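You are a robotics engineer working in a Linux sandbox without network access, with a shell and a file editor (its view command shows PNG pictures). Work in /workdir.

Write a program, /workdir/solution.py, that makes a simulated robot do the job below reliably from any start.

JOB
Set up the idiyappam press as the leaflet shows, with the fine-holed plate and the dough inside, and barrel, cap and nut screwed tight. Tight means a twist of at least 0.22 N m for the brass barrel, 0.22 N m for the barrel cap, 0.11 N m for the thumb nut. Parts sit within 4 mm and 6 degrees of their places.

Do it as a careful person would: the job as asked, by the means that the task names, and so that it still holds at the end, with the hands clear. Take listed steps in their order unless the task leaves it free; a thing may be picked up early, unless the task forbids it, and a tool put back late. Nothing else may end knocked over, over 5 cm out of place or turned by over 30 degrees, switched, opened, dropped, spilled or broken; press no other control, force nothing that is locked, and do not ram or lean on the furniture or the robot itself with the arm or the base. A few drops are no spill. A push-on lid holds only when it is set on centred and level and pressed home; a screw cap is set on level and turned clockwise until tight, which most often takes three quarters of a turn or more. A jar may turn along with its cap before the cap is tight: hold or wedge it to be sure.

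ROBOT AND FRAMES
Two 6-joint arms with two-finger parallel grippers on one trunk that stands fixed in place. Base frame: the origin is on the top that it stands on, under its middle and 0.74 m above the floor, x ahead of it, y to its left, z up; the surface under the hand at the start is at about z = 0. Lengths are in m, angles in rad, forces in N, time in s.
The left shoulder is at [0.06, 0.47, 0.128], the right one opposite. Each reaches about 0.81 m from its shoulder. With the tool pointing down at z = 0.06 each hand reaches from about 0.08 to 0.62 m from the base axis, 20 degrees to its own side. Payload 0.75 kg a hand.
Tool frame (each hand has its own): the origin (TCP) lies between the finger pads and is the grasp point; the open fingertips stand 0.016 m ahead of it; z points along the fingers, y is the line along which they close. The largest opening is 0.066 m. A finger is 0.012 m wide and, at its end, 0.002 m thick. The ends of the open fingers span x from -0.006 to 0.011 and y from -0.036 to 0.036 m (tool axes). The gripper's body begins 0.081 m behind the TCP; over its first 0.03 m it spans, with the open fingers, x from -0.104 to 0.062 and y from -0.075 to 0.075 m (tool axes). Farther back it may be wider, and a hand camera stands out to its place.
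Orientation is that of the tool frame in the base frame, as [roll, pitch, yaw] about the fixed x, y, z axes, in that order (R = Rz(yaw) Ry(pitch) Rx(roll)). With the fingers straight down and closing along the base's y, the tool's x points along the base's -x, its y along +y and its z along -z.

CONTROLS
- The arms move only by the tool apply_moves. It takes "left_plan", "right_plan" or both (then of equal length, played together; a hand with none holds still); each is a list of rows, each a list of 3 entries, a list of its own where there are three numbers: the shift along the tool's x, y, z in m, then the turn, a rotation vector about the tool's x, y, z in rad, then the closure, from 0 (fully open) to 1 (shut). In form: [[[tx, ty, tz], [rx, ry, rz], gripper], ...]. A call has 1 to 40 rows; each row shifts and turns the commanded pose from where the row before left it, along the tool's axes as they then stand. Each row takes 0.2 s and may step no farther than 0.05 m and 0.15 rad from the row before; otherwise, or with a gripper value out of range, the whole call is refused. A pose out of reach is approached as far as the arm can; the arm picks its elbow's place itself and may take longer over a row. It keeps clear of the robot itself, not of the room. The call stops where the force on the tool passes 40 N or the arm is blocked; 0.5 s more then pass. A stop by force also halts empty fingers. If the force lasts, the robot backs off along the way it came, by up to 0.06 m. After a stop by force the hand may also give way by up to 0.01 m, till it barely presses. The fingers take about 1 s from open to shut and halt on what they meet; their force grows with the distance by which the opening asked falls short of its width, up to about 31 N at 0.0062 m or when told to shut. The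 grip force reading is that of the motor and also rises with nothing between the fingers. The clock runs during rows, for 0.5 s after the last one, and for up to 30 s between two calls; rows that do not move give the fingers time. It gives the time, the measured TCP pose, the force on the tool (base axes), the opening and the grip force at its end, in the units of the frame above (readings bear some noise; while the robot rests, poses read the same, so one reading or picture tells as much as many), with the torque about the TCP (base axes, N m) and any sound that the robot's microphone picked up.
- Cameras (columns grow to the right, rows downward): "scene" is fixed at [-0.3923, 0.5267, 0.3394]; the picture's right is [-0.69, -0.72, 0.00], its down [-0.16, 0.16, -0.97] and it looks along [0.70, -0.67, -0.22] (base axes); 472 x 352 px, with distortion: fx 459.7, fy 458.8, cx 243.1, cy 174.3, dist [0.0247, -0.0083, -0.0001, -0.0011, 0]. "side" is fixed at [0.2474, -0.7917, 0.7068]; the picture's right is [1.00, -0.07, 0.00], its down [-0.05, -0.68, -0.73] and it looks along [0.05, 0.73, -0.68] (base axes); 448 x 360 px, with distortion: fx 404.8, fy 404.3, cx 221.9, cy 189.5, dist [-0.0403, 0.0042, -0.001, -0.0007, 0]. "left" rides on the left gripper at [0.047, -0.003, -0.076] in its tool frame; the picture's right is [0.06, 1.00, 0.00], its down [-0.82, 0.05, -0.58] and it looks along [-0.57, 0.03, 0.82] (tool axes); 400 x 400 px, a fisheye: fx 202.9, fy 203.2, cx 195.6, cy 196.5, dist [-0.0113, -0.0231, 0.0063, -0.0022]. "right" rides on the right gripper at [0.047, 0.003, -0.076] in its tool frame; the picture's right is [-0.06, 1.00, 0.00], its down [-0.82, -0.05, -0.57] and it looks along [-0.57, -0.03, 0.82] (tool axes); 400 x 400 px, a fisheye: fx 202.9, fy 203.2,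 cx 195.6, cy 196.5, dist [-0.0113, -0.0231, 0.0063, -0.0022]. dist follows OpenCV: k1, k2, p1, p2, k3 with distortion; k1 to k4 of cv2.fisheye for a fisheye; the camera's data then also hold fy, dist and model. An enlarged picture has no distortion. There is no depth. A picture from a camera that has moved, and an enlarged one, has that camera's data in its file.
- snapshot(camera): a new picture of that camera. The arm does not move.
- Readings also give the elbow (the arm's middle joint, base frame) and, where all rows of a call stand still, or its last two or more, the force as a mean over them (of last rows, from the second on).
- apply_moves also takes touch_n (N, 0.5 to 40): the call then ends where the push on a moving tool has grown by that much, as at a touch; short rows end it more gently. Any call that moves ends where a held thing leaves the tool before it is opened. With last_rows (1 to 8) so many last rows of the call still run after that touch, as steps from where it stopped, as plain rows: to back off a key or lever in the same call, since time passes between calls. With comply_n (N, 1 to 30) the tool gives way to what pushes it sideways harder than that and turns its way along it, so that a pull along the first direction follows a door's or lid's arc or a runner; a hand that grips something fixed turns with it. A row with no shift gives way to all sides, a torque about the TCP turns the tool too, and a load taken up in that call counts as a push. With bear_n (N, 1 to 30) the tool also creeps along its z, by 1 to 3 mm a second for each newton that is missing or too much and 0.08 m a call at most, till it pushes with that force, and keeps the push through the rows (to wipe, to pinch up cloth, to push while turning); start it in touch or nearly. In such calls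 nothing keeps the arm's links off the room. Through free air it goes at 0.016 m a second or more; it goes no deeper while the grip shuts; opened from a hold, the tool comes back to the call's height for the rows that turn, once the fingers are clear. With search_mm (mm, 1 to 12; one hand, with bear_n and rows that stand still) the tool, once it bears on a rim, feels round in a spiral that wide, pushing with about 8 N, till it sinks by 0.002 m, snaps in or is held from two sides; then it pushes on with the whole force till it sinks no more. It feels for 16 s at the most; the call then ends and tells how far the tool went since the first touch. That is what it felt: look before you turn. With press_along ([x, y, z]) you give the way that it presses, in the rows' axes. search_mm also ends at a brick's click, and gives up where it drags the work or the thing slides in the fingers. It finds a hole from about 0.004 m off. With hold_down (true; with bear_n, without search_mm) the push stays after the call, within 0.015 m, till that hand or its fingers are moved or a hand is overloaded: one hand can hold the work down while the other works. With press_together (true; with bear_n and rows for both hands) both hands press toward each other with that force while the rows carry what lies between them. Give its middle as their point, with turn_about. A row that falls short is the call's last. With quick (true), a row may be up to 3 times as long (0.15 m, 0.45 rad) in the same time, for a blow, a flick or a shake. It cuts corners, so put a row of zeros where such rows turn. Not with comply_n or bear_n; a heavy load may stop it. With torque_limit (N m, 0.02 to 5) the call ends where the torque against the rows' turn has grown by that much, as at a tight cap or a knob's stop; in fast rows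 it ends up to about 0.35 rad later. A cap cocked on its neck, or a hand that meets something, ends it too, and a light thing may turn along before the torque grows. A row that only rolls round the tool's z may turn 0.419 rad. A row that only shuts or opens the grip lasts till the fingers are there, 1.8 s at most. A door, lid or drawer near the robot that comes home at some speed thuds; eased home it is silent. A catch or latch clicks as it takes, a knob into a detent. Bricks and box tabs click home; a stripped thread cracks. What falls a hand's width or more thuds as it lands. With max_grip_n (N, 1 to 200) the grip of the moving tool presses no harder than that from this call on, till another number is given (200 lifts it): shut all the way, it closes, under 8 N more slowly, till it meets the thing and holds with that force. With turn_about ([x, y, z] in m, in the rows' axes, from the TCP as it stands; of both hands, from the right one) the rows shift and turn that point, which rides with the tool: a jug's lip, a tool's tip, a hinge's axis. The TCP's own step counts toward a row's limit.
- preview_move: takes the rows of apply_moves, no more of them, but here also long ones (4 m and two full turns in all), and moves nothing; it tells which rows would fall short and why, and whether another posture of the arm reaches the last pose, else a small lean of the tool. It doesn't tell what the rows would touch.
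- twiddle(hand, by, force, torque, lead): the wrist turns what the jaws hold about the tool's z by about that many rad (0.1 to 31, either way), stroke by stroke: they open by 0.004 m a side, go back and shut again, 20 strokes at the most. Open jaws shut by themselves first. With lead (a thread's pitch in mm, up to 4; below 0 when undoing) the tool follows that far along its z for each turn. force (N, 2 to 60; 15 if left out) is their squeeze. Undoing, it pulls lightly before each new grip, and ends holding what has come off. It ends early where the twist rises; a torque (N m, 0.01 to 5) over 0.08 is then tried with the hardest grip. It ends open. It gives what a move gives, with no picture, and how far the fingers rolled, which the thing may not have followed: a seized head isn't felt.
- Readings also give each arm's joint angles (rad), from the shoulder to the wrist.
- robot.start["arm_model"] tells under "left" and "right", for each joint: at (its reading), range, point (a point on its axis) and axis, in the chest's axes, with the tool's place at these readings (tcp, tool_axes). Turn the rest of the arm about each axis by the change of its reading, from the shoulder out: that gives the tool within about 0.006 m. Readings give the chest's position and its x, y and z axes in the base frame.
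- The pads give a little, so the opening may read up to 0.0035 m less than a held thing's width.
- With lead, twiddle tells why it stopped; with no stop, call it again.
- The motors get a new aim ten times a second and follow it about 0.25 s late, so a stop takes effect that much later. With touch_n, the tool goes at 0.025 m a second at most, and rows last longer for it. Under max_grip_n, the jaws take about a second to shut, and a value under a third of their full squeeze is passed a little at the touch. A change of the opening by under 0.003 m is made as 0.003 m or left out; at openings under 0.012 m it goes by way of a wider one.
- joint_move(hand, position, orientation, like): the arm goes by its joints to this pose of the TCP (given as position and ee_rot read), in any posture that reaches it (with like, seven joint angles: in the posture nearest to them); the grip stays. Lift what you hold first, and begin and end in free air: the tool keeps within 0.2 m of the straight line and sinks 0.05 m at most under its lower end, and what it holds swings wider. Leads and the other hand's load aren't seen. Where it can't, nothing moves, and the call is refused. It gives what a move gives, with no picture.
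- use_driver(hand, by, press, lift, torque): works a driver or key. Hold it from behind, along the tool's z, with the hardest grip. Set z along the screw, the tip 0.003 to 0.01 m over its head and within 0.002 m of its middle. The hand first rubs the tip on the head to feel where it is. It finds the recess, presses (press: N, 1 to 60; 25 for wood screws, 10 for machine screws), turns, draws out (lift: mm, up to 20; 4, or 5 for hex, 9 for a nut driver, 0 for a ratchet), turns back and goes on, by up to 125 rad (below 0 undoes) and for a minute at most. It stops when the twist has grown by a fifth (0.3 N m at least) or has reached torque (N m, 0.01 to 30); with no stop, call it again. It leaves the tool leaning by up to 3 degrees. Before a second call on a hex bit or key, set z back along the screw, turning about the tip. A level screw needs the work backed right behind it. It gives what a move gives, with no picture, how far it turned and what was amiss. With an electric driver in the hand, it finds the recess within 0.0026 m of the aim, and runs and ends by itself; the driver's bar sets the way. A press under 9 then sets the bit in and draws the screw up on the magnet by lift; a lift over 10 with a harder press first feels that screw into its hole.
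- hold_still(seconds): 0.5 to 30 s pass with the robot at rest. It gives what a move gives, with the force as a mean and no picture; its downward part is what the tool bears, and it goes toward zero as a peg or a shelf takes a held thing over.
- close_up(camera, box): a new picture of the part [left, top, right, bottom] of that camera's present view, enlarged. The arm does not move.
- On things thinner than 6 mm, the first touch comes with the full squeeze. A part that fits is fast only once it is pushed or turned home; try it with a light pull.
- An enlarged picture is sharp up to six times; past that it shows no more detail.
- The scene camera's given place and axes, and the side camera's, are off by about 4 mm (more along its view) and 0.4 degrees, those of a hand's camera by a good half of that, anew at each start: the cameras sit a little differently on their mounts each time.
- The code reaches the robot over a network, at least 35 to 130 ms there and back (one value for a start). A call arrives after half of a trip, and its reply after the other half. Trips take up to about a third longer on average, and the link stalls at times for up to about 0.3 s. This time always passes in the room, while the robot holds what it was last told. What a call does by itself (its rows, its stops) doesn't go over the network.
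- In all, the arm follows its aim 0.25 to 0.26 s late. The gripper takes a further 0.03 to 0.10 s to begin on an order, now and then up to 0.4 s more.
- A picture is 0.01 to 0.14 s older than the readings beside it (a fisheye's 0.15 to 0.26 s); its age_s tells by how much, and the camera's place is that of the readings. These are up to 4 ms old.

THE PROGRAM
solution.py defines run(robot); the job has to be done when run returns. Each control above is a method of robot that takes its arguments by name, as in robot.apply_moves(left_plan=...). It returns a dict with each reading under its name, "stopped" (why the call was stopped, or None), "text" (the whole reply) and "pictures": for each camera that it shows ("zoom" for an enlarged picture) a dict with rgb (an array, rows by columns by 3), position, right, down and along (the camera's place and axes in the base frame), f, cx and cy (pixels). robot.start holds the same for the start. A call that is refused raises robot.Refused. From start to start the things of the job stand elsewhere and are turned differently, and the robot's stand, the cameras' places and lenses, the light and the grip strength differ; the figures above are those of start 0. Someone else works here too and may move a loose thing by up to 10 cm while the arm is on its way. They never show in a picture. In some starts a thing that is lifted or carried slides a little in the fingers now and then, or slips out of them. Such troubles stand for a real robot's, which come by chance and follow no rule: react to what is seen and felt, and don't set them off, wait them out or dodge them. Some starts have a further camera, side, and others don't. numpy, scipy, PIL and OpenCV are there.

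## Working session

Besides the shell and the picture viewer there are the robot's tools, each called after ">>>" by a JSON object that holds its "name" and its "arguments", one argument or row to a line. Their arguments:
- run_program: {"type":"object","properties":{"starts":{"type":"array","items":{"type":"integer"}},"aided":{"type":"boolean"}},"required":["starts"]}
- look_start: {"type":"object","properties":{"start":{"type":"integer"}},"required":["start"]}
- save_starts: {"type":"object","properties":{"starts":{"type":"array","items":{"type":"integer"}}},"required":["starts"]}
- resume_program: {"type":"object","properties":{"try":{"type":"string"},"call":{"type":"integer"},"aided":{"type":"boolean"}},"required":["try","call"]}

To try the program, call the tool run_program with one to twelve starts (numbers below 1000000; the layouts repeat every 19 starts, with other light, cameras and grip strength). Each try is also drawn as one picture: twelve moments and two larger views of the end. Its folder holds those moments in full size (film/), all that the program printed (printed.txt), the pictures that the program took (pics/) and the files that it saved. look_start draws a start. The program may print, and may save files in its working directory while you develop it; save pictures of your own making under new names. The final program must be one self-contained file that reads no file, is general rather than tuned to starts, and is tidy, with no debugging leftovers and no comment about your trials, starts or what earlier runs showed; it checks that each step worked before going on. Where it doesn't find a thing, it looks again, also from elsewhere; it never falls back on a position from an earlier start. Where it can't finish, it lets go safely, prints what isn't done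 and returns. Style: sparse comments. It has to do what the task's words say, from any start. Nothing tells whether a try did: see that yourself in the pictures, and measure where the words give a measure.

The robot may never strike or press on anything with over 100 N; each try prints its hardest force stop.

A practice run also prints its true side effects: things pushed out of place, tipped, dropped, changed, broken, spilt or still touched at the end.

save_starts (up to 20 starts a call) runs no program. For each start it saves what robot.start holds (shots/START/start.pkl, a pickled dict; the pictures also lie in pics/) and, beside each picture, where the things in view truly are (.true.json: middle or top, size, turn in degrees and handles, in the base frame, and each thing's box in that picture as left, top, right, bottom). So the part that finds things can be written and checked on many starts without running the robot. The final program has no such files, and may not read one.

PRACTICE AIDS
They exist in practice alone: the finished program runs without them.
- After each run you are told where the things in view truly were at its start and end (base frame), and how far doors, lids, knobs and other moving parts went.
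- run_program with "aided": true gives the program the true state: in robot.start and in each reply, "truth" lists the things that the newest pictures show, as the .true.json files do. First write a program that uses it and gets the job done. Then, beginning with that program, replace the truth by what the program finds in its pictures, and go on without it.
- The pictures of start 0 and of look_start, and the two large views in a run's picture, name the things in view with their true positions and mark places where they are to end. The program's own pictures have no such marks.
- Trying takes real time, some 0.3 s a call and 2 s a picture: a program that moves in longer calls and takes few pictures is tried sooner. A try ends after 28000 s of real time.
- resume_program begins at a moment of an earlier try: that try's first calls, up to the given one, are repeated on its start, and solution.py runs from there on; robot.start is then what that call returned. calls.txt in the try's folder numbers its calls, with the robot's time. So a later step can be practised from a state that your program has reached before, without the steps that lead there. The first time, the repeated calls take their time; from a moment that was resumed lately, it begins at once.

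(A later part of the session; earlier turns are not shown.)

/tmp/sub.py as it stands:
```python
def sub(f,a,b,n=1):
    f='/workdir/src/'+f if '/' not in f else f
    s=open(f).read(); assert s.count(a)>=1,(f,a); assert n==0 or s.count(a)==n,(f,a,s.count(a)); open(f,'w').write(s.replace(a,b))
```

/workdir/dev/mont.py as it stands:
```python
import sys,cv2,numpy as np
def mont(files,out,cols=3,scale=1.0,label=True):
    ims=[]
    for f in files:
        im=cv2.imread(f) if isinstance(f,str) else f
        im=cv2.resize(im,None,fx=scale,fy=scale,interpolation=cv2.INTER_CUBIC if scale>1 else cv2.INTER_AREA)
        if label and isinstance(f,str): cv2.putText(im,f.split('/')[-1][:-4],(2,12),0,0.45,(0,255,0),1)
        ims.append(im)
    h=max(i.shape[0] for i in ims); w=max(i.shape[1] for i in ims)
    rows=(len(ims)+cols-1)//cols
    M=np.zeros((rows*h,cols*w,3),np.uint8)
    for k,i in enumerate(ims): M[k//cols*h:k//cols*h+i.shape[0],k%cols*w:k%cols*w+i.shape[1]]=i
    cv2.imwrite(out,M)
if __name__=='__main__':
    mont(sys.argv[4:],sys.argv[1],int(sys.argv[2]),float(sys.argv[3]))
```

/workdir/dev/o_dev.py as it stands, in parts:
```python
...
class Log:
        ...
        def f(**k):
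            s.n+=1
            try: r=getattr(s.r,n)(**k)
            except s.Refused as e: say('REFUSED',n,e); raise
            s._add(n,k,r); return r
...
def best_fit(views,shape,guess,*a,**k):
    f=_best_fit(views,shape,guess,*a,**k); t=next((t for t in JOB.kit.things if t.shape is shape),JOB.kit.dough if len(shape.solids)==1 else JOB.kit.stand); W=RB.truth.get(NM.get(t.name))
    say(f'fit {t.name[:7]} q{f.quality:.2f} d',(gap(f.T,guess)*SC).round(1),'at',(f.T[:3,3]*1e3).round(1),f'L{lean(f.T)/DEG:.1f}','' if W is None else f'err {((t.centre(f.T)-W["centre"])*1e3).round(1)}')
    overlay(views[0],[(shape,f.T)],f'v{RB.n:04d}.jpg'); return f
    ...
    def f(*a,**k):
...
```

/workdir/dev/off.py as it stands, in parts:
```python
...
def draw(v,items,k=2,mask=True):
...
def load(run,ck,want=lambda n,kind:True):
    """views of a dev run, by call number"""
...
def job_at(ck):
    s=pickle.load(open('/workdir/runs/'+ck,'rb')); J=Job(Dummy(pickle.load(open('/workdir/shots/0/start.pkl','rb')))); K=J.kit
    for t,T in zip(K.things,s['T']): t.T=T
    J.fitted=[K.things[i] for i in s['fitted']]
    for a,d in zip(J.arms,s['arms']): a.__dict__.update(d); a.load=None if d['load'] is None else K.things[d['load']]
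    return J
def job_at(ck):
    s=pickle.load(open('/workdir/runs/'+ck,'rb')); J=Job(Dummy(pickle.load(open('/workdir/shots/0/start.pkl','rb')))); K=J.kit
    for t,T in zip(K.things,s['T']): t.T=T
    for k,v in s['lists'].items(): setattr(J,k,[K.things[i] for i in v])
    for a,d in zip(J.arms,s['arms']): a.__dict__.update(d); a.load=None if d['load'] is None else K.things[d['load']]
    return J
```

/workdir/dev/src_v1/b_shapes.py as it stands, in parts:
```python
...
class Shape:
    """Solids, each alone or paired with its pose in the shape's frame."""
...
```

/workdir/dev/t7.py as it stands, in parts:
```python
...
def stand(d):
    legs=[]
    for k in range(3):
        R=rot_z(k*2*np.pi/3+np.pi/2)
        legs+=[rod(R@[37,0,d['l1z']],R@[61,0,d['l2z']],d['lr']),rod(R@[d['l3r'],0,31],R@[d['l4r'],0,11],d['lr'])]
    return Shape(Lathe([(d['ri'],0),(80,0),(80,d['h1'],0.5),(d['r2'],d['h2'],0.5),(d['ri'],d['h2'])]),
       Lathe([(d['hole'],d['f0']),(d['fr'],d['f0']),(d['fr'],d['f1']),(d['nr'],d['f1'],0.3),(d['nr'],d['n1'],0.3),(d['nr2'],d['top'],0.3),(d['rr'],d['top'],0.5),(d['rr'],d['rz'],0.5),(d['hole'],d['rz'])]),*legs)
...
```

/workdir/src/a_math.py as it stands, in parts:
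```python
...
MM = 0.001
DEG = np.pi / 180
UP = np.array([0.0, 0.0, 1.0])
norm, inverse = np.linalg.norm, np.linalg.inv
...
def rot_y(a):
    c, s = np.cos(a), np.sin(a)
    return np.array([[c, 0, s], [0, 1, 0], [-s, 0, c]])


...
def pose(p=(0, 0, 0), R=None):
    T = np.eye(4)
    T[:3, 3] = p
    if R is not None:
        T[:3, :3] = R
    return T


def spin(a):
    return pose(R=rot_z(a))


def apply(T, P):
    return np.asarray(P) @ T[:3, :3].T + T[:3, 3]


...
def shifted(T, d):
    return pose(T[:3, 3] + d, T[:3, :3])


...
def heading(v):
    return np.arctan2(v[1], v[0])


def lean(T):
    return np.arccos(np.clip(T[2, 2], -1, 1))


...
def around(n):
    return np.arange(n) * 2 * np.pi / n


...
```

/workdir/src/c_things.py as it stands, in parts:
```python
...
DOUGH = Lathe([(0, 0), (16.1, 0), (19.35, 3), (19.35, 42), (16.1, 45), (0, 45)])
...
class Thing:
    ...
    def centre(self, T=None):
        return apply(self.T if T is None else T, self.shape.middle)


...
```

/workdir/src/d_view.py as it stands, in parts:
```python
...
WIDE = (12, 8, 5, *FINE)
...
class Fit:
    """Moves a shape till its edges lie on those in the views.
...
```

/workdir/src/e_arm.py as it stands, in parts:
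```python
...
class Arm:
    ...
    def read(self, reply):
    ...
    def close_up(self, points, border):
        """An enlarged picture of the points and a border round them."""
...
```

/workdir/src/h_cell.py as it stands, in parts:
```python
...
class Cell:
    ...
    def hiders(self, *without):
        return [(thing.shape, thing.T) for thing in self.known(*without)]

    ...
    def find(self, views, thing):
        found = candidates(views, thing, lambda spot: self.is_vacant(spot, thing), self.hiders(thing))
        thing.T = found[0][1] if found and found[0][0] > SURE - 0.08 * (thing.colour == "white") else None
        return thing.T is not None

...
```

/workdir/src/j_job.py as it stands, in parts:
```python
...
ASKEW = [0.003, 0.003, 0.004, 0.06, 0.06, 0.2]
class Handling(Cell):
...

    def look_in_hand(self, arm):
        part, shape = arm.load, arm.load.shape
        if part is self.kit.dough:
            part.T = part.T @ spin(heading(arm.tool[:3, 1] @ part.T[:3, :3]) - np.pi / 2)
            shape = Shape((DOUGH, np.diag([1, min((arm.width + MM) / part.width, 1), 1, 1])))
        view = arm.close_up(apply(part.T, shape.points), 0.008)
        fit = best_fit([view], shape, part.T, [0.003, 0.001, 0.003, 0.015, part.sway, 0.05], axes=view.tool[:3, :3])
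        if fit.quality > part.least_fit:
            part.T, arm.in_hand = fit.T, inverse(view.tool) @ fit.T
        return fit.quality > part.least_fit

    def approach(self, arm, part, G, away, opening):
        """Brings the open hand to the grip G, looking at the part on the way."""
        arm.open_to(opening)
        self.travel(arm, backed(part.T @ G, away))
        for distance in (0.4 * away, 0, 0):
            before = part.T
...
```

```bash
cd /workdir; cat src/e_arm.py; cat dev/off.py; cat dev/o_t.py
```

```text
# ---------------------------------------------------------------- arms

UPPER_ARM, FOREARM, HAND, ELBOW_BEND = 0.3059, 0.300, 0.1997, 0.196
JOINT_LOW = np.array([-1.3, -1.75, 0.45, -2.98, 0.15, -2.98])
JOINT_HIGH = np.array([1.322, 1.17, 3.0, 2.98, 2.16, 2.98])
SLACK = np.array([0.025, 0.05, 0.2, 0.12, 0.12, 0.12])
LEEWAY = np.array([0.015, 0.02, 0.13, 0.03, 0.01, 0.03])
DOWN = rot_y(np.pi)
SPIRAL = [radius * MM * rot_z(k * np.pi / 4)[0] for k, radius in enumerate([*np.linspace(0.8, 2.6, 22), 1.3, 0])]


def camera_pose(picture):
    axes = np.array([picture["right"], picture["down"], picture["along"]]).T
    return pose(picture["position"], Rotation.from_matrix(axes).as_matrix())


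class Arm:
    """One arm. Joint angles are as read; tool poses are true ones, by way of the calibration."""

    def __init__(self, robot, side):
        self.robot, self.side, self.sign = robot, side, 1 if side == "right" else -1
        self.shoulder = np.array([0.06, -0.47 * self.sign, 0.128])
        self.offsets = np.zeros(6)
        self.aim, self.mate = None, None
        self.lead, self.trim = np.zeros(6), np.zeros(6)
        self.closure, self.load, self.in_hand, self.taken_from = 0.0, None, None, None
        self.read(robot.start)
        self.lens = robot.start["pictures"][side]
        self.mount, self.seen_mount = inverse(self.tool) @ camera_pose(self.lens), None

    def chain(self, q):
        """Elbow, wrist and tool pose at the joint angles q."""
        base = rot_z(self.sign * q[0])
        fore = base @ rot_y(q[1] + q[2])
        elbow = self.shoulder + UPPER_ARM * (base @ rot_y(q[1] + ELBOW_BEND))[:, 2]
        wrist = elbow + FOREARM * fore[:, 2]
        R = fore @ rot_z(self.sign * q[3]) @ rot_y(q[4]) @ rot_z(self.sign * q[5])
        return elbow, wrist, pose(wrist + HAND * R[:, 2], R)

    def angles(self, T):
        w = T[:3, 3] - HAND * T[:3, 2] - self.shoulder
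        c = np.clip((w @ w - UPPER_ARM ** 2 - FOREARM ** 2) / (2 * UPPER_ARM * FOREARM), -1, 1)
        bend = np.arccos(c)
        rise = np.arctan2(np.hypot(w[0], w[1]), w[2]) - np.arctan2(FOREARM * np.sin(bend), UPPER_ARM + FOREARM * c)
        M = (rot_z(heading(w)) @ rot_y(rise + bend)).T @ T[:3, :3]
        return np.array([self.sign * heading(w), rise - ELBOW_BEND, bend + ELBOW_BEND,
                         self.sign * heading(M[:, 2]), lean(M), self.sign * np.arctan2(M[2, 1], -M[2, 0])])

    def tool_at(self, q):
        return self.chain(q + self.offsets)[2]

    def reach(self, T, slack=1.0):
        """The joint angles for the tool pose T, or None. Plans keep some slack; a motion may use the leeway too."""
        q, margin = self.angles(T) - self.offsets, slack * SLACK if slack else -LEEWAY
        if ((q > JOINT_LOW + margin) & (q < JOINT_HIGH - margin)).all():
            return np.r_[q[0].clip(JOINT_LOW[0], JOINT_HIGH[0]), q[1:]]  # the first joint has no more to give
        return None

    def read(self, reply):
        self.reply = reply
        R = Rotation.from_euler("xyz", reply[self.side + "_ee_rot"]).as_matrix()
        self.q = self.angles(pose(reply[self.side + "_position"], R))
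        self.tool = self.tool_at(self.q)
        self.width = reply[self.side + "_gripper_width"]
        if self.load:
            self.load.T = self.tool @ self.in_hand

    def holding(self, T):
        """The tool pose that has the load at T."""
        return T @ inverse(self.in_hand)

    def pull(self, q):
        """How far the command has to lie beyond q to make up for sag and friction."""
        fore = FOREARM * np.sin(q[1] + q[2])
        span = fore + UPPER_ARM * np.sin(q[1] + ELBOW_BEND)
        sag = np.array([0, -38 * span, -27 * fore, 0, 0, 0])
        friction = np.array([2.5, 3 + 22 * abs(span), 5.2, 2.5, 2.8, 2])
        return (sag + friction * self.lead) * 1e-3 + self.trim

    def take_aim(self):
        """Puts the commanded pose, unknown after a stop, where the arm stands."""
        self.lead = np.zeros(6)
        q = self.q + self.pull(self.q)
        aim = self.chain(q)[2]
        self.read(self.robot.joint_move(
            hand=self.side, position=aim[:3, 3].tolist(), like=np.insert(q, 2, 0).tolist(),
            orientation=Rotation.from_matrix(aim[:3, :3]).as_euler("xyz").tolist()))
        self.aim = aim

    def plan(self, steps):
        return {self.side + "_plan": [[S[:3, 3].tolist(), rot_log(S[:3, :3]).tolist(), self.closure] for S in steps]}

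    def is_allowed(self, poses):
        """Whether the robot, which keeps clear of itself by its own measure, would take the tool through the poses."""
        path = [self.reach(T, 0) for T in poses]
        if any(q is None for q in path):
            return False
        aims = [self.aim] + [self.chain(q + self.pull(q))[2] for q in path]
        reply = self.robot.preview_move(**self.plan(inverse(A) @ B for A, B in zip(aims, aims[1:])))
        return "fall short" not in reply["text"]

    def play(self, steps, **options):
        """Plays steps in the tool's frame; tells whether the call was stopped."""
        aim, self.aim = self.aim, None
        for i in range(0, len(steps), 40):
            self.read(self.robot.apply_moves(**self.plan(steps[i:i + 40]), **options))
            if self.reply["stopped"] or "out of reach" in self.reply["text"]:
                self.mate.aim = None
                return True
        if aim is not None:
            self.aim = functools.reduce(np.matmul, steps, aim)
        return False

    def follow(self, path, rest=0, free=True):
        """Goes through the postures; in free air, what it misses the last one by is learnt."""
        if self.aim is None:
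            self.take_aim()
        aims, last = [self.aim], self.q
        for q in path:
            self.lead = np.clip(self.lead + (q - last) / 0.002, -1, 1)
            last = q
            aims += line(aims[-1], self.chain(q + self.pull(q))[2], 0.048)
        stopped = self.play([inverse(A) @ B for A, B in zip(aims, aims[1:])] + [np.eye(4)] * rest)
        if stopped or np.abs(last - self.q)[:3].max() > 0.08:
            self.aim = None
            raise Trouble(f"the {self.side} arm was stopped on its way")
        if self.load and not self.load.fills(self.width):
            raise Trouble(f"the {self.load.name} has slipped out of the fingers")
        if free:
            self.learn(last, 0.3)

    def learn(self, q, share):
        self.trim += share * np.clip(q - self.q, -0.02, 0.02)

    def relax(self):
        """Eases the command, so that the arm neither pushes nor creeps."""
        if self.aim is None:
            return self.take_aim()
        self.lead = np.zeros(6)
        self.follow([self.q], free=False)

    def roll(self, angle, step, pitch=0.0, push=0.0, **options):
        """Turns the tool clockwise about its own axis, along a thread; tells whether it was stopped."""
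        n = int(abs(angle) / step) + 1
        turns = [pose(pitch * angle / (2 * np.pi * n) * UP, rot_z(angle / n))] * n
        return self.play([pose(push * UP)] + turns, **options)

    def trace(self, poses, **options):
        path = [self.reach(T, 0) for T in poses]
        if any(q is None for q in path) or np.abs(np.diff([self.q] + path, axis=0)).max() > 0.6:
            raise Trouble(f"the {self.side} arm cannot go straight to its place")
        self.follow(path, **options)

    def slide(self, T, step=0.015, **options):
        self.trace(line(self.tool, T, step), **options)

    def settle(self, T, within, tries=6):
        """Moves to T and corrects till the tool is that near to it, sideways."""
        for _ in range(tries):
            self.slide(T)
            miss = gap(T, self.tool)
            if norm(miss[:3] * [1, 1, 0.5]) < within:
                break

    def feel_round(self, T):
        self.trace([shifted(T, shift) for shift in SPIRAL], rest=1, free=False)

    def drag(self, shift, lift):
        """Slides what is gripped over the table, lifted so high or bearing a part of it; gives how far it went."""
        start, axes = self.tool, [1, 1, bool(lift)]
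        aim = shifted(start, 0.006 * UP)
        self.trace([aim], free=False)
        for goal in (lift * UP, shift + lift * UP):
            for _ in range(int(norm(goal) / 0.008) + 5):
                left = (goal - gap(self.tool, start)[:3]) * axes
                if norm(left) < 0.003:
                    break
                aim = shifted(aim, left * min(0.8, 0.008 / norm(left)))
                self.trace([aim], free=False)
        moved = gap(self.tool, start)[:3] * [1, 1, 0]
        self.trace(line(aim, shifted(start, moved), 0.004), free=False)
        self.relax()
        return moved

    def open_to(self, width, rest=0):
        self.closure = float(np.clip(1 - width / OPENING, 0, 1))
        self.play([np.eye(4)] * (1 + rest))

    def shut(self, force):
        self.closure = 1.0
        self.play([np.eye(4)] * 3, max_grip_n=force)

    def snapshot(self):
        return View(self.robot.snapshot(camera=self.side)["pictures"][self.side], self)

    def sight(self, q, P):
        """The share of the points that the camera sees from the posture q, past the fingers and the load."""
        view = View(self.lens, self)
        view.q = q
        view.place()
        clear = self.load.shape.hit(view.tool @ self.in_hand, P, view.eye - P) > 1
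        return np.mean(clear & view.sample(view.free, view.project(P)))

    def close_up(self, points, border):
        """An enlarged picture of the points and a border round them."""
        whole = View(self.lens, self)
        uv = whole.project(points)
        border = border * whole.focal[0] / norm(points.mean(0) - whole.eye)
        low = np.clip(uv.min(0) - border, 0, whole.size - 30)
        high = np.clip(uv.max(0) + border, low + 30, whole.size)
        reply = self.robot.close_up(camera=self.side, box=[int(v) for v in (*low, *high)])
        return View(reply["pictures"]["zoom"], self)
import sys,glob,pickle,json,time; sys.path.insert(0,'/workdir/dev')
for _f in sorted(glob.glob('/workdir/src/*.py')): exec(compile(open(_f).read(),_f,'exec'))
from mont import mont
np.set_printoptions(suppress=True,linewidth=200,precision=2)
SURVEYS=['010_start19']+sorted(f.split('/')[-1] for f in glob.glob('/workdir/runs/011_*'))
def pic(run,p): return dict(p,rgb=cv2.imread(f'/workdir/runs/{run}/pics/'+p['file'])[:,:,::-1].copy())
class Fake:
    def __init__(s,run):
        s.log=pickle.load(open(f'/workdir/runs/{run}/log.pkl','rb')); s.start=dict(s.log[0][2]); s.start['pictures']={c:pic(run,p) for c,p in s.start['pictures'].items()}
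def survey(run):
    rb=Fake(run); A={h:Arm(rb,h) for h in('left','right')}; rec,truth=pickle.load(open(f'/workdir/runs/{run}/rec.pkl','rb')); V={}
    for h,kind,q,w,p in rec:
        a=A[h]; a.q=q; a.width=w; V.setdefault(kind,[]).append(View(pic(run,list(p.values())[0]),a))
    return rb,A,V,truth
def true_pose(t):
    T=pose(t['centre'],rot_z(t['yaw']*DEG)@rot_y((t.get('tilt') or 0)*DEG)); return T@pose((0,0,-t['size'][2]/2))
def draw(v,items,k=2,mask=True):
    im=v.rgb[:,:,::-1].copy()
    if mask:
        e=cv2.morphologyEx(v.free.astype(np.uint8),cv2.MORPH_GRADIENT,np.ones((2,2),np.uint8))>0; im[e]=(0,200,0)
    im=cv2.resize(im,None,fx=k,fy=k,interpolation=cv2.INTER_CUBIC)
    for shape,T in items:
        X=v.visible_edges(shape,T,[])[0]
        for u in v.project(apply(T,X)):
            u=np.round((u+0.5)*k-0.5).astype(int); im[u[1],u[0]]=(255,0,255); im[u[1],u[0]+1]=(255,255,0)
    return im
class Dummy:
    def __init__(s,start): s.start=start
def load(run,ck,want=lambda n,kind:True):
    """views of a dev run, by call number"""
    s=pickle.load(open('/workdir/runs/'+ck,'rb')); log=pickle.load(open(f'/workdir/runs/{run}/log.pkl','rb')); A={}
    for d in s['arms']:
        a=Arm.__new__(Arm); a.__dict__.update(d); a.load=None; A[d['side']]=a
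    V={}
    for n,k,r in log:
        for h,a in A.items():
            if h+'_position' in r: a.read(r)
        if n in('close_up','snapshot') and want(r['call'],n): V[r['call']]=View(pic(run,list(r['pictures'].values())[0]),A[k['camera']])
    K=Kit()
    for t,T in zip(K.things,s['T']): t.T=T
    return V,K,A,log
NM={'stand':'press stand','plate rest':'plate rest','barrel':'brass barrel','cap':'barrel cap','plunger':'brass plunger','nut':'thumb nut','handle':'cross handle','dough':'dough roll','fine-holed plate':'fine-holed plate','leaflet':'leaflet','saucer':'steel saucer'}
def layout(s):
    T={}
    for f in glob.glob(f'/workdir/shots/{s}/pics/*.true.json'):
        for t in json.load(open(f))['things']: T[t['name']]=t
    if s==10: T=pickle.load(open('/workdir/runs/011_start29/rec.pkl','rb'))[1]
    J=Job(Dummy(pickle.load(open(f'/workdir/shots/{s}/start.pkl','rb')))); K=J.kit
    for t in K.things:
        if t.name in NM: t.T=true_pose(T[NM[t.name]])
    for t,n in zip(K.spares,('slotted plate','star plate')): t.T=true_pose(T[n])
    for a in J.arms: a.q=a.reach(pose((0.3,-0.5*a.sign,0.25),DOWN)); a.tool=a.tool_at(a.q)
    return J
def note(*a): pass
def topview(J,extra=(),k=600):
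    im=np.full((int(0.85*k),int(1.2*k),3),255,np.uint8); px=lambda p:(int((0.6-p[1])*k),int((0.75-p[0])*k))
    for t in J.known():
        for p in apply(t.T,t.shape.points): cv2.circle(im,px(p),1,(0,140,200) if t.colour=='brass' else (90,90,90),-1)
    for a in J.arms:
        cv2.circle(im,px(a.shoulder),5,(0,0,0),-1); cv2.circle(im,px(a.shoulder),int(0.5*k),(200,200,200),1)
    for p,c in extra: cv2.circle(im,px(p),3,c,-1)
    return im
def job_at(ck):
    s=pickle.load(open('/workdir/runs/'+ck,'rb')); J=Job(Dummy(pickle.load(open('/workdir/shots/0/start.pkl','rb')))); K=J.kit
    for t,T in zip(K.things,s['T']): t.T=T
    J.fitted=[K.things[i] for i in s['fitted']]
    for a,d in zip(J.arms,s['arms']): a.__dict__.update(d); a.load=None if d['load'] is None else K.things[d['load']]
    return J
def job_at(ck):
    s=pickle.load(open('/workdir/runs/'+ck,'rb')); J=Job(Dummy(pickle.load(open('/workdir/shots/0/start.pkl','rb')))); K=J.kit
    for t,T in zip(K.things,s['T']): t.T=T
    for k,v in s['lists'].items(): setattr(J,k,[K.things[i] for i in v])
    for a,d in zip(J.arms,s['arms']): a.__dict__.update(d); a.load=None if d['load'] is None else K.things[d['load']]
    return J
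_drag=Arm.drag
def drag(a,shift,lift):
    tr_=Arm.trace; c=[0]
    def t2(a,poses,**k):
        tr_(a,poses,**k); c[0]+=1
        if c[0]%3==0: RB.snapshot(camera='scene'); print((gap(a.tool,T0)*SC).round(),rd(a)[:20],f'w{a.width*1e3:.1f}',tr('stand')[5:])
    T0=a.tool; Arm.trace=t2; print('shift',shift*1e3,'lift',lift,lean(T0)/DEG)
    try: return _drag(a,shift,lift)
    finally: Arm.trace=tr_
Arm.drag=drag
def go(J):
    K=J.kit; fake=K.dough; T=fake.T; J.fitted.remove(fake); fake.T=pose(K.stand.T[:3,3]+[0.02,0.02,0])@fake.rests[1]
    _ss=Job.slide_stand
    def ss(J,*a): fake.T=T; J.fitted.append(fake); return _ss(J,*a[:-1],0.032)
    Job.slide_stand=ss
    try: print(J.make_way(fake)); Job.slide_stand=_ss; J.work(); print(J.to_do)
    except Trouble as e: print(e)
def run(robot,_run=run):
    global RESUME
    RESUME='/workdir/runs/076_start32/ck_406.pkl'; _run(robot)
```

```bash
cd /workdir; cat dev/o_dev.py; cat /tmp/di.py /tmp/col.py; cat src/a_math.py | head -125
```

```text
import pickle, os, time, traceback, glob
np.set_printoptions(suppress=True,linewidth=200,precision=2)
NM={'stand':'press stand','plate rest':'plate rest','barrel':'brass barrel','cap':'barrel cap','plunger':'brass plunger','nut':'thumb nut','handle':'cross handle','dough':'dough roll','fine-holed plate':'fine-holed plate','leaflet':'leaflet','saucer':'steel saucer'}
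RESUME=None; RB=None; LOGF=None; DEPTH=[0]; JOB=None
class Log:
    def __init__(s,robot,n=0): s.r=robot; s.n=n; s.log=[]; s.start=robot.start; s.Refused=robot.Refused; s.truth={}; s.t=0; s._add('start',{},robot.start)
    def _add(s,n,k,r):
        d={a:b for a,b in r.items() if a!='pictures'}; d['pictures']={}; d['call']=s.n; s.t=r.get('time_s',s.t)
        for t in r.get('truth') or []: s.truth[t['name']]=t
        for c,p in r.get('pictures',{}).items():
            f=sorted((x for x in os.listdir('pics') if x.endswith('_'+c+'.png')),key=lambda x:int(x.split('_')[0]))
            d['pictures'][c]=dict({a:b for a,b in p.items() if a!='rgb'},file=f[-1] if f else None); p['file']=f[-1] if f else None
        s.log.append((n,k,d))
        if r.get('stopped') or 'out of reach' in r.get('text','') or any(w in r.get('text','').lower() for w in('sound','heard')): say('!!',extra(r))
    def __getattr__(s,n):
        if n.startswith('__'): raise AttributeError(n)
        def f(**k):
            s.n+=1
            try: r=getattr(s.r,n)(**k)
            except s.Refused as e: say('REFUSED',n,e); raise
            s._add(n,k,r); return r
        return f
    def save(s): pickle.dump(s.log,open('log.pkl','wb'))
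def say(*a):
    if LOGF: print(f'{RB.n:4d} {RB.t:4.0f} '+' '*DEPTH[0],*a,file=LOGF,flush=True)
def state(J):
    K=J.kit; ix=lambda t:None if t is None else K.things.index(t)
    return dict(T=[t.T for t in K.things],n=RB.n,calibrated=J.calibrated,lists={k:[ix(t) for t in getattr(J,k)] for k in('fitted','to_do','tight')},
        arms=[dict({k:v for k,v in a.__dict__.items() if k not in('robot','load','reply','mate')},load=ix(a.load),reply={k:v for k,v in a.reply.items() if k!='pictures'}) for a in J.arms])
def ckpt(J,name):
    pickle.dump(state(J),open(f'ck_{RB.n}.pkl','wb')); say(f'== {name}: ck_{RB.n}')
def restore(cls,robot,path):
    s=pickle.load(open(path,'rb')); robot.n=s['n']; robot.start=dict(robot.start,**{k:v for a in s['arms'] for k,v in a['reply'].items() if k not in robot.start}); robot.start['pictures']={a['side']:a['lens'] for a in s['arms']}
    J=cls(robot); K=J.kit
    for t,T in zip(K.things,s['T']): t.T=T
    for k,v in s['lists'].items(): setattr(J,k,[K.things[i] for i in v])
    J.calibrated=s['calibrated']
    for a,d in zip(J.arms,s['arms']): a.__dict__.update(d); a.load=None if d['load'] is None else K.things[d['load']]
    return J
def errs(J,only=None):
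    out=[]
    for t in J.kit.things:
        if only and t not in only: continue
        if t.T is None: out.append(t.name[:7]+' NONE'); continue
        if t.name in NM and NM[t.name] in RB.truth:
            W=RB.truth[NM[t.name]]; out.append(f'{t.name[:7]} {((t.centre()-W["centre"])*1e3).round().astype(int)}')
        else: out.append(f'{t.name[:7]} {(t.centre()*1e3).round().astype(int)}')
    return ' '.join(out)
def overlay(v,items,name=None,k=1):
    im=cv2.resize(v.rgb[:,:,::-1].copy(),None,fx=k,fy=k,interpolation=cv2.INTER_CUBIC)
    for i,(shape,T) in enumerate(items):
        X=v.visible_edges(shape,T,[h for j,h in enumerate(items) if j!=i])[0]
        for u in v.project(apply(T,X)) if len(X) else []:
            u=np.round((u+0.5)*k-0.5).astype(int); im[u[1],u[0]]=(255,0,255); im[u[1],u[0]+1]=(255,255,0)
    if name: cv2.imwrite(name,im)
    return im
def rd(arm):
    r=arm.reply; s=arm.side; return f"F{np.array(r[s+'_ft_force'])} M{np.array(r[s+'_moment'])} w{arm.width*1e3:.1f} g{r[s+'_grip_force']} stop={r['stopped']}"
def tr(name):
    t=RB.truth.get(NM.get(name,name)); return '' if t is None else f"true {t['centre']} yaw {t['yaw']} tilt {t['tilt']}"
def extra(r):
    return ' | '.join(l for l in r['text'].split('\n') if not l.startswith(('left_','right_','chest','time_s')))[:400]
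SC=np.array([1e3,1e3,1e3,57.3,57.3,57.3])
def brief(x):
    if isinstance(x,Arm): return x.side
    if isinstance(x,Thing): return x.name[:7]
    if isinstance(x,np.ndarray) and x.shape==(4,4): return f'{(x[:3,3]*1e3).round().astype(int)}L{lean(x)/DEG:.0f}'.replace('  ',' ')
    if isinstance(x,(float,np.floating)): return f'{x:.4f}'
    if isinstance(x,(tuple,list)): return '('+','.join(map(brief,x[:4]))+')'
    if isinstance(x,(dict,Room,View)): return '.'
    return str(x)
_best_fit=best_fit
def best_fit(views,shape,guess,*a,**k):
    f=_best_fit(views,shape,guess,*a,**k); t=next((t for t in JOB.kit.things if t.shape is shape),JOB.kit.dough if len(shape.solids)==1 else JOB.kit.stand); W=RB.truth.get(NM.get(t.name))
    say(f'fit {t.name[:7]} q{f.quality:.2f} d',(gap(f.T,guess)*SC).round(1),'at',(f.T[:3,3]*1e3).round(1),f'L{lean(f.T)/DEG:.1f}','' if W is None else f'err {((t.centre(f.T)-W["centre"])*1e3).round(1)}')
    overlay(views[0],[(shape,f.T)],f'v{RB.n:04d}.jpg'); return f
def traced(owner,name,after=None,before=None):
    g=getattr(owner,name) if owner else globals()[name]
    def f(*a,**k):
        shown=a[1:] if owner and owner is not Arm else a
        if before: before(*a)
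        say(name,*[brief(x) for x in shown]); DEPTH[0]+=1; t=time.process_time()
        try: r=g(*a,**k)
        except Trouble as e: say('x',e); raise
        finally: DEPTH[0]-=1
        t=time.process_time()-t
        if r is not None or after: say('->',name,'' if r is None else brief(r),after(*a) if after else '')
        return r
    if owner: setattr(owner,name,f)
    else: globals()[name]=f
for _n in('draw_out','put_down','set_aside','free_hands','pick','put_on','is_seated','turn_handle','look_round','screw','screw_against','place_stand','make_way','slide_stand','calibrate','find_press','find_on_press'):
    traced(Job,_n)
traced(Job,'recover',before=lambda J,p:ckpt(J,'recover'))
traced(Job,'take_stock',lambda J,p:errs(J))
traced(Job,'search',lambda J,v,t:errs(J,[t])+' '+brief(t.T)+' '+tr(t.name))
traced(Job,'set_nut_on'); traced(Job,'line_up_handle',lambda J:f'sunk {J.sunk()*1e3:.1f} '+tr('plunger')); traced(Job,'handle_height',lambda J,a:f'nut {a.load.T[2,3]*1e3:.1f}')
_vfs=Job.view_from_sides
def vfs(J,thing,spot):
    n=RB.n; V=_vfs(J,thing,spot); say('spot',spot,'views',len(V)); ckpt(J,f'viewed from {n}'); return V
Job.view_from_sides=vfs
traced(Job,'mount',lambda J,p:tr(p.name),lambda J,p:ckpt(J,'mount '+p.name))
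traced(Job,'tighten',lambda J,p:tr(p.name),lambda J,p:ckpt(J,'tighten '+p.name))
traced(Job,'close_on',lambda J,a,p:f'w{a.width*1e3:.1f}')
traced(Job,'stroke',lambda J,a,p,*_:tr(p.name)+f' z{a.tool[2,3]*1e3:.1f}')
traced(Job,'lower',lambda J,a,T,*_:f'left {(gap(a.load.T,T)*SC).round(1)}')
traced(None,'hole_count')
traced(Job,'insert',before=lambda J,a,p,T:say('entry',(gap(p.T,T)*SC).round(1)))
_trace=Arm.trace
def _tr(a,poses,**k):
    if len(poses)==len(SPIRAL) and a.load and k.get('rest')==1 and norm(poses[0][:3,3]-poses[-1][:3,3])<0.001:
        z=a.tool[2,3]; _trace(a,poses,**k); say(f'wiggle {(z-poses[-1][2,3])*1e3:.1f}>{(a.tool[2,3]-poses[-1][2,3])*1e3:.1f} at {a.load.T[2,3]*1e3:.0f}')
    else: _trace(a,poses,**k)
Arm.trace=_tr
_next_hop=next_hop
def next_hop(part,*a,**k):
    r=_next_hop(part,*a,**k)
    if r is None: say('hop none'); return r
    arm,G,stop=r; say('hop',part.name[:7],arm.side,'tilt',round(np.arccos(np.clip(-G[2,2],-1,1))/DEG),None if stop is None else brief(stop[0])); return r
def go(J):
    J.work(); print('left to do:',[p.name for p in J.to_do],f'calls {RB.n} t {RB.t:.0f} cpu {time.process_time():.0f}')
def run(robot):
    global RB,LOGF,JOB
    RB=Log(robot); LOGF=open('log.txt','w')
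    try:
        JOB=restore(Job,RB,RESUME) if RESUME else Job(RB)
        go(JOB)
    except Exception: print(traceback.format_exc()[-1200:])
    finally: RB.save()
def reread(J,n):
    RB.n=n
    for a in J.arms: a.read(RB.start); a.aim=None; a.closure=float(np.clip(1-a.width/OPENING,0,1))
def yaws(tag,*names):
    RB.snapshot(camera='scene'); print(tag,' '.join(f"{n} {RB.truth[NM[n]]['yaw']:.0f} z{RB.truth[NM[n]]['centre'][2]}" for n in names))
exec(open('/tmp/col.py').read().split("if __name__")[0])
def show(run,V,K0):
    J=Job(Dummy(pickle.load(open('/workdir/shots/0/start.pkl','rb')))); K=J.kit
    for t,t0 in zip(K.things,K0.things): t.T=t0.T
    K.dough.T=K.saucer.T=None; out=[]
    for t in (K.dish,K.saucer,K.dough):
        c=candidates(V,t,lambda s:J.is_vacant(s,t),J.hiders(t))[:2]
        out.append(t.name[-6:]+' '+' '.join(f'{s:.2f}(m{match(V,t,T):.2f} s{match(V,K.saucer,T):.2f} d{0 if K0.saucer.T is None else apart(T,K0.saucer.T)*1e3:.0f} L{lean(T)/DEG:.0f})' for s,T in c))
    print(run[4:],' | '.join(out),flush=True)
V,K,A,log=load('080_start86','080_start86/ck_251.pkl',lambda c,k:k=='snapshot' and 266<c<285); show('    fallen',list(V.values()),K)
for run in RUNS[-36::2]+['080_start86']: show(run,*first(run))
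exec(open('/workdir/dev/off.py').read())
import os,re
def first(run):
    txt=open(f'/workdir/runs/{run}/log.txt').read()
    m=re.search(r'== mount fine-holed plate: (ck_\d+)',txt)
    n=int(m.group(1)[3:])
    V,K,A,log=load(run,f'{run}/{m.group(1)}.pkl',lambda c,k:k=='snapshot' and c<n)
    if run=='076_start35': K.handle.T=pose((0.118,-0.108,0),rot_z(-78*DEG))
    return list(V.values()),K
RUNS=[f.split('/')[-2] for f in sorted(glob.glob('/workdir/runs/0[4-7]*/ck_0.pkl'))]
if __name__=='__main__':
  D=[]
  for run in RUNS:
    try: V,K=first(run)
    except Exception as e: print(run,repr(e)[:60]); continue
    for v in V:
        rgb=v.rgb.astype(np.float32)/255; hsv=cv2.cvtColor(rgb,cv2.COLOR_RGB2HSV)
        grey=np.median(rgb[v.free&(hsv[...,1]<0.3)&(hsv[...,2]>0.2)],0)
        d=dict(run=run,side=v.arm.side,grey=grey)
        for t in (K.handle,K.rest,K.barrel,K.cap,K.nut,K.plunger,K.dish,K.saucer):
            T=t.T if t is not K.dish else K.saucer.T
            if T is None: continue
            m=paint(np.zeros(v.free.shape,np.uint8),[v.project(apply(T,P)) for P in t.patch.pieces],1)
            m=(cv2.erode(m,np.ones((3,3)))>0)&v.free
            if m.sum()>25 and v.sample(v.free,v.project(apply(T,t.patch.points))).mean()>0.7: d[t.name]=rgb[m]
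        u=v.project(np.array([(x,y,0) for x in np.arange(0.05,0.45,0.02) for y in np.arange(-0.5,0.5,0.02)])); ok=v.sample(v.free,u)>0
        uu,ww=u[ok].round().astype(int).T; d['table']=rgb[ww,uu]
        D.append(d)
  pickle.dump(D,open('/tmp/col.pkl','wb'))
"""Sets up the idiyappam press: plate, barrel, dough, plunger, cap, handle and nut, in the leaflet's order.

Things are found and measured by fitting their shapes to the hand cameras' pictures. Poses are 4 x 4 matrices in
the base frame, in metres; shapes are written in millimetres.
"""
import contextlib
import functools
import itertools
import operator

import cv2
import numpy as np
from scipy.optimize import least_squares
from scipy.spatial import KDTree
from scipy.spatial.transform import Rotation

MM = 0.001
DEG = np.pi / 180
UP = np.array([0.0, 0.0, 1.0])
norm, inverse = np.linalg.norm, np.linalg.inv
cheapest, quality = operator.itemgetter(0), operator.attrgetter("quality")


class Trouble(Exception):
    """A step did not work out."""


# ---------------------------------------------------------------- geometry

def rot_x(a):
    c, s = np.cos(a), np.sin(a)
    return np.array([[1, 0, 0], [0, c, -s], [0, s, c]])


def rot_y(a):
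    c, s = np.cos(a), np.sin(a)
    return np.array([[c, 0, s], [0, 1, 0], [-s, 0, c]])


def rot_z(a):
    c, s = np.cos(a), np.sin(a)
    return np.array([[c, -s, 0], [s, c, 0], [0, 0, 1]])


def rot_exp(w):
    return cv2.Rodrigues(np.array(w, float))[0]


def rot_log(R):
    return Rotation.from_matrix(R).as_rotvec()


def pose(p=(0, 0, 0), R=None):
    T = np.eye(4)
    T[:3, 3] = p
    if R is not None:
        T[:3, :3] = R
    return T


def spin(a):
    return pose(R=rot_z(a))


def apply(T, P):
    return np.asarray(P) @ T[:3, :3].T + T[:3, 3]


def nudge(T, x):
    """Shifts T by x[:3] and turns it about its own origin by x[3:], both in the outer frame's axes."""
    return pose(T[:3, 3] + x[:3], rot_exp(x[3:]) @ T[:3, :3])


def gap(A, B):
    """The nudge that takes B to A."""
    return np.r_[A[:3, 3] - B[:3, 3], rot_log(A[:3, :3] @ B[:3, :3].T)]


def shifted(T, d):
    return pose(T[:3, 3] + d, T[:3, :3])


def backed(T, distance):
    return shifted(T, -distance * T[:3, 2])


def unit(v):
    return v / (norm(v, axis=-1, keepdims=True) + 1e-12)


def wrap(a, period=2 * np.pi):
    return (a + period / 2) % period - period / 2


def swing(a, b):
    """The least rotation that takes direction a to direction b."""
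    w = np.cross(a, b)
    if norm(w) < 1e-9:
        return np.eye(3) if a @ b > 0 else rot_exp(np.pi * unit(np.cross(a, [0.3, 0.5, 0.8])))
    return rot_exp(unit(w) * np.arctan2(norm(w), a @ b))


def heading(v):
    return np.arctan2(v[1], v[0])


def lean(T):
    return np.arccos(np.clip(T[2, 2], -1, 1))


def apart(A, B):
    return norm(A[:2, 3] - B[:2, 3])


def around(n):
    return np.arange(n) * 2 * np.pi / n


def line(A, B, step):
    """Poses on the straight way from A to B, without A."""
    d = gap(B, A)
    n = int(max(norm(d[:3]) / step, norm(d[3:]) / 0.12)) + 1
    return [nudge(A, d * k / n) for k in range(1, n + 1)]
```

```bash
cd /workdir; cat > /tmp/e1.py <<'EOF'
exec(open('/tmp/sub.py').read())
sub('j_job.py','''    def look_in_hand(self, arm):
        part, shape = arm.load, arm.load.shape
        if part is self.kit.dough:
            part.T = part.T @ spin(heading(arm.tool[:3, 1] @ part.T[:3, :3]) - np.pi / 2)
            shape = Shape((DOUGH, np.diag([1, min((arm.width + MM) / part.width, 1), 1, 1])))
        view = arm.close_up(apply(part.T, shape.points), 0.008)
        fit = best_fit([view], shape, part.T, [0.003, 0.001, 0.003, 0.015, part.sway, 0.05], axes=view.tool[:3, :3])
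        if fit.quality > part.least_fit:
            part.T, arm.in_hand = fit.T, inverse(view.tool) @ fit.T
        return fit.quality > part.least_fit
''','''    def look_in_hand(self, arm):
        """Corrects the load's pose between the fingers, where it may have slid down; tells whether it was seen."""
        part, shape = arm.load, arm.load.shape
        if part is self.kit.dough:
            arm.in_hand = arm.in_hand @ spin(heading(arm.in_hand[1]) - np.pi / 2)
            part.T = arm.tool @ arm.in_hand
            shape = Shape((DOUGH, np.diag([1, min((arm.width + MM) / part.width, 1), 1, 1])))
        view = arm.close_up(apply(part.T, shape.points), 0.008)
        spread = [0.003, 0.001, 0.003, 0.015, part.sway, 0.05]
        for slid in np.arange(0, 0.35 * part.length, 0.007):
            fit = best_fit([view], shape, shifted(part.T, -slid * UP), spread, axes=view.tool[:3, :3])
            if fit.quality > part.least_fit + 0.08 * bool(slid):
                part.T, arm.in_hand = fit.T, inverse(view.tool) @ fit.T
                return True
        return False
''')
sub('h_cell.py','SURE - 0.08 * (thing.colour == "white")','SURE - 0.08 * (thing is self.kit.dough)')
EOF
python3 /tmp/e1.py; python3 dev/lg.py 080_start35 95 165 | cut -c1-170 | head -70; python3 dev/lg.py 080_start86 228 300 | cut -c1-170 | head -60
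```

```text
# 080_start35
96 174 fit fine-ho q0.82 d [-0.2 -0. 0.2 -0.1 -0. 0.2] at [440.2 211. 59.7] L0.4 err [-3.7 4. 0.7]
96 174 put_on left fine-ho
98 180 fit fine-ho q0.83 d [-0. 0. -0.1 0. 0.1 0.1] at [294.4 -84.8 130.6] L0.5 err [0.5 2.1 0.6]
99 180 fit stand q0.72 d [-0.4 0.2 0. 0. 0. 0. ] at [318.8 -65. 0. ] L0.0 err [-0.2 3. 0.5]
100 183 !! stopped in row 7 (left hand): the held thing left the tool; the commanded pose is now the measured one
100 183 x the left arm was stopped on its way
100 183 x the left arm was stopped on its way
100 183 == recover: ck_100
100 183 recover fine-ho
100 183 free_hands
107 190 take_stock fine-ho
125 227 find_press (.,.,.,.)
125 227 -> find_press True
149 306 find_press (.,.,.,.)
149 306 -> find_press True
149 306 search (.,.,.,.) fine-ho
149 306 -> search fine-ho NONE None true [0.313, -0.069, 0.074] yaw 171.0 tilt 13
152 325 fit spare p q0.70 d [0.5 0.5 0.6 0.1 -0.1 0. ] at [456.8 133.6 22.6] L0.1
152 325 hole_count . [457 134 23]L0
152 325 -> hole_count 0
154 328 fit spare p q0.70 d [0.3 0.2 1. 0. -0. -0. ] at [428.5 290.9 23. ] L0.0
154 328 hole_count . [428 291 23]L0
154 328 -> hole_count 0
154 328 -> take_stock stand [0 3 1] fine-ho NONE barrel [-3 2 0] dough [-4 2 0] plunger [2 4 -1] cap [4 2 0] handle [0 1 0] nut [3 3 -1] leaflet [2 7 -1] plate r [-4 4 -5
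154 328 find_on_press fine-ho
156 335 look_round right fine-ho [0. 0.01 0.02]
157 335 -> look_round False
157 335 == mount fine-holed plate: ck_157
157 335 mount fine-ho
157 335 x the fine-holed plate is not to be seen
157 335 == recover: ck_157
157 335 recover fine-ho
157 335 free_hands
159 337 take_stock fine-ho
# 080_start86
228 417 !! stopped in row 4 (right hand): the torque grew by the amount asked; the commanded pose is now the measured one
230 419 -> stroke (0.0989,True) true [0.229, -0.105, 0.1] yaw -108.0 tilt 0 z131.8
231 421 -> screw True
231 421 is_seated right barrel 0
232 421 fit stand q0.77 d [0.5 0.3 0.2 0. 0. 0.2] at [229.5 -106. 0.2] L0.0 err [0.6 -0.9 0.7]
233 421 fit barrel q0.78 d [0.1 -0.1 0.1 0. 0.1 0. ] at [229.6 -106.1 60.3] L0.1 err [0.5 -1.2 0.3]
233 421 -> is_seated True
233 421 -> tighten true [0.229, -0.105, 0.1] yaw -108.0 tilt 0
233 421 -> mount true [0.229, -0.105, 0.1] yaw -108.0 tilt 0
233 421 == mount dough: ck_233
233 421 mount dough
233 421 place_stand
233 421 hop dough left tilt 30 None
233 421 pick left dough [2 0 46]L150
238 438 fit dough q0.79 d [-0.3 0.2 -0.4 0.1 -0.2 -0. ] at [59.5 224.3 4.1] L0.2 err [0.7 -0.7 -0.4]
240 440 fit dough q0.79 d [0.1 0.1 -0. 0. -0. 0. ] at [59.5 224.4 4.1] L0.3 err [0.7 -0.6 -0.4]
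242 441 fit dough q0.81 d [0.4 -0.2 0.1 -0.1 0. -0.1] at [59.9 224.2 4.2] L0.2 err [1.1 -0.8 -0.3]
242 441 close_on left dough
243 445 -> close_on w31.7
245 446 fit dough q0.42 d [1.8 0.5 -7.2 2.1 -6.5 2.2] at [61.2 226.2 35.8] L7.2 err [0.3 -0.7 1.1]
245 446 put_on left dough
247 452 fit dough q0.34 d [0.2 -0. -4. 1.2 -0.6 -0.4] at [200.4 -109. 190.6] L1.4 err [0.3 -1.8 4.1]
248 452 fit stand q0.70 d [-0.5 0.6 -0.2 -0. 0. -0.5] at [229.1 -105.3 -0.2] L0.0 err [0.1 -0.3 0.3]
249 452 fit barrel q0.70 d [0.2 -0.1 -0.1 0.1 -0. 0. ] at [229.3 -105.4 59.8] L0.1 err [0.2 -0.5 -0.2]
251 455 fit dough q0.32 d [0.1 -0.6 -2.3 -1.1 -0. -0.2] at [227.9 -106.7 164.5] L1.1 err [0.9 -0.5 6. ]
251 455 x the dough is not seen between the fingers
251 455 x the dough is not seen between the fingers
251 455 == recover: ck_251
251 455 recover dough
251 455 free_hands
251 455 set_aside left
252 456 put_down left [60 224 4]L0 [2 0 45]L150
254 461 fit dough q0.31 d [-0.5 -0.2 -3.1 -0.1 0.3 -0.1] at [58.4 223.2 42.8] L0.3 err [0.2 -0.8 5.3]
254 461 x the left arm cannot go straight to its place
254 461 put_down left [120 0 0]L0 [2 0 45]L150
256 465 fit dough q0.33 d [-0.1 -0.2 -1.5 -0.4 1.8 -0.3] at [118.7 -2.9 38. ] L1.7 err [1.1 -0.8 6.5]
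256 465 x the left arm cannot go straight to its place
256 465 put_down left [160 20 0]L0 [2 0 45]L150
258 467 fit dough q0.31 d [-0.5 -0.2 -2.9 -0.1 0.5 -0.1] at [163.3 20.6 36. ] L0.5 err [0.2 -0.5 5.5]
258 467 x the left arm cannot go straight to its place
258 467 put_down left [110 50 0]L0 [2 0 45]L150
259 470 !! stopped in row 11 (left hand): the held thing left the tool; the commanded pose is now the measured one
259 470 x the left arm was stopped on its way
266 477 take_stock dough
284 517 find_press (.,.,.,.)
284 517 -> find_press True
284 517 search (.,.,.,.) dough
293 545 spot [0.08 0.23 0.01] views 4
293 545 == viewed from 284: ck_293
293 545 fit dough q0.18 d [4.7 -5.4 -23.9 11.4 2.6 -5.2] at [70.4 224.1 -5.9] L92.9 err [16.3 145. -26.1]
293 545 fit dough q0.19 d [9.7 5.1 5.5 -1. 0.1 1.9] at [90.1 228.8 39.7] L106.0 err [21.8 190.9 14.7]
293 545 fit dough q0.20 d [-4.3 -2.1 -2.7 -1.8 5. -1.9] at [61.7 192.9 -0.7] L43.3 err [15.3 145.9 -3.2]
293 545 -> search dough [7 1 8] [65 58 5]L0 true [0.058, 0.057, 0.019] yaw -71.0 tilt 90
293 545 -> take_stock stand [2 -1 0] fine-ho [2 0 0] barrel [2 -1 0] dough [7 1 8] plunger [2 -1 -1] cap [3 0 0] handle [2 0 0] nut [2 -1 -1] leaflet [2 2 -1] plate r [1 
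293 545 == mount dough: ck_293
293 545 mount dough
293 545 place_stand
293 545 hop dough left tilt 30 None
293 545 pick left dough [7 3 43]L150
```

```bash
cd /workdir; cat > /tmp/t1.py <<'EOF'
exec(open('/workdir/dev/off.py').read())
V,K,A,log=load('080_start35','080_start35/ck_157.pkl',lambda c,k:c in(157,209,261,313))
J=job_at('080_start35/ck_157.pkl'); K=J.kit; part=K.plate
print(K.stand.T[:3,3])
ims=[]
for c,v in V.items():
    seat=K.stand.T[:3,3]+part.seat*UP
    for name,spread,bl in (('askew',ASKEW,WIDE[1:]),('wide',[0.004,0.004,0.004,0.15,0.15,0.2],WIDE[1:]),('wide2',[0.004,0.004,0.004,0.15,0.15,0.2],WIDE[2:])):
        places=[pose(seat+h*UP) for h in(0,0.008)]+[pose(seat)@spin(a)@pose((0.005,0,0.003),rot_y(-0.22)) for a in around(6)]
        fits=[Fit([v],part.shape,T,spread,J.hiders(part),bl) for T in places]
        print(c,name,[round(f.quality,2) for f in fits]); f=max(fits,key=quality); print('   ',part.centre(f.T)*1e3,lean(f.T)/DEG)
    ims.append(draw(v,[(part.shape,f.T)],1,False)); ims.append(v.rgb[:,:,::-1].copy())
for i,im in enumerate(ims[:4]): cv2.imwrite(f'/tmp/a{i}.png',im)
EOF
python3 /tmp/t1.py; python3 dev/mont.py /tmp/m.png 2 1 /tmp/a0.png /tmp/a1.png
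```

```text
[ 0.32 -0.07  0.  ]
157 askew [np.float64(0.54), np.float64(0.54), np.float64(0.39), np.float64(0.39), np.float64(0.56), np.float64(0.82), np.float64(0.8), np.float64(0.4)]
    [313.48 -67.19  74.55] 12.939074433295703
157 wide [np.float64(0.81), np.float64(0.57), np.float64(0.41), np.float64(0.39), np.float64(0.58), np.float64(0.81), np.float64(0.81), np.float64(0.43)]
    [313.48 -67.23  74.65] 13.005692669902711
157 wide2 [np.float64(0.43), np.float64(0.43), np.float64(0.41), np.float64(0.27), np.float64(0.47), np.float64(0.81), np.float64(0.81), np.float64(0.42)]
    [313.48 -67.23  74.64] 13.006394651220887
209 askew [np.float64(0.55), np.float64(0.5), np.float64(0.4), np.float64(0.38), np.float64(0.54), np.float64(0.81), np.float64(0.81), np.float64(0.39)]
    [313.76 -67.36  74.82] 12.48153869433441
209 wide [np.float64(0.81), np.float64(0.57), np.float64(0.43), np.float64(0.42), np.float64(0.54), np.float64(0.82), np.float64(0.81), np.float64(0.43)]
    [313.72 -67.25  74.58] 12.931830211555361
209 wide2 [np.float64(0.42), np.float64(0.43), np.float64(0.42), np.float64(0.28), np.float64(0.46), np.float64(0.82), np.float64(0.81), np.float64(0.4)]
    [313.72 -67.25  74.58] 12.93130119527934
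261 askew [np.float64(0.53), np.float64(0.51), np.float64(0.4), np.float64(0.38), np.float64(0.54), np.float64(0.81), np.float64(0.81), np.float64(0.39)]
    [313.31 -67.2   74.96] 12.538774771194333
261 wide [np.float64(0.81), np.float64(0.57), np.float64(0.43), np.float64(0.41), np.float64(0.57), np.float64(0.81), np.float64(0.81), np.float64(0.43)]
    [313.28 -67.06  74.62] 12.638779129350564
261 wide2 [np.float64(0.42), np.float64(0.42), np.float64(0.41), np.float64(0.32), np.float64(0.44), np.float64(0.81), np.float64(0.81), np.float64(0.37)]
    [313.28 -67.15  74.85] 12.880664707172043
313 askew [np.float64(0.54), np.float64(0.53), np.float64(0.4), np.float64(0.39), np.float64(0.55), np.float64(0.81), np.float64(0.8), np.float64(0.39)]
    [313.51 -67.12  74.53] 12.853883853666503
313 wide [np.float64(0.81), np.float64(0.59), np.float64(0.41), np.float64(0.4), np.float64(0.55), np.float64(0.81), np.float64(0.82), np.float64(0.42)]
    [313.53 -67.19  74.71] 12.751575476751428
313 wide2 [np.float64(0.42), np.float64(0.39), np.float64(0.43), np.float64(0.39), np.float64(0.47), np.float64(0.81), np.float64(0.82), np.float64(0.41)]
    [313.53 -67.19  74.71] 12.751822429968831
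```

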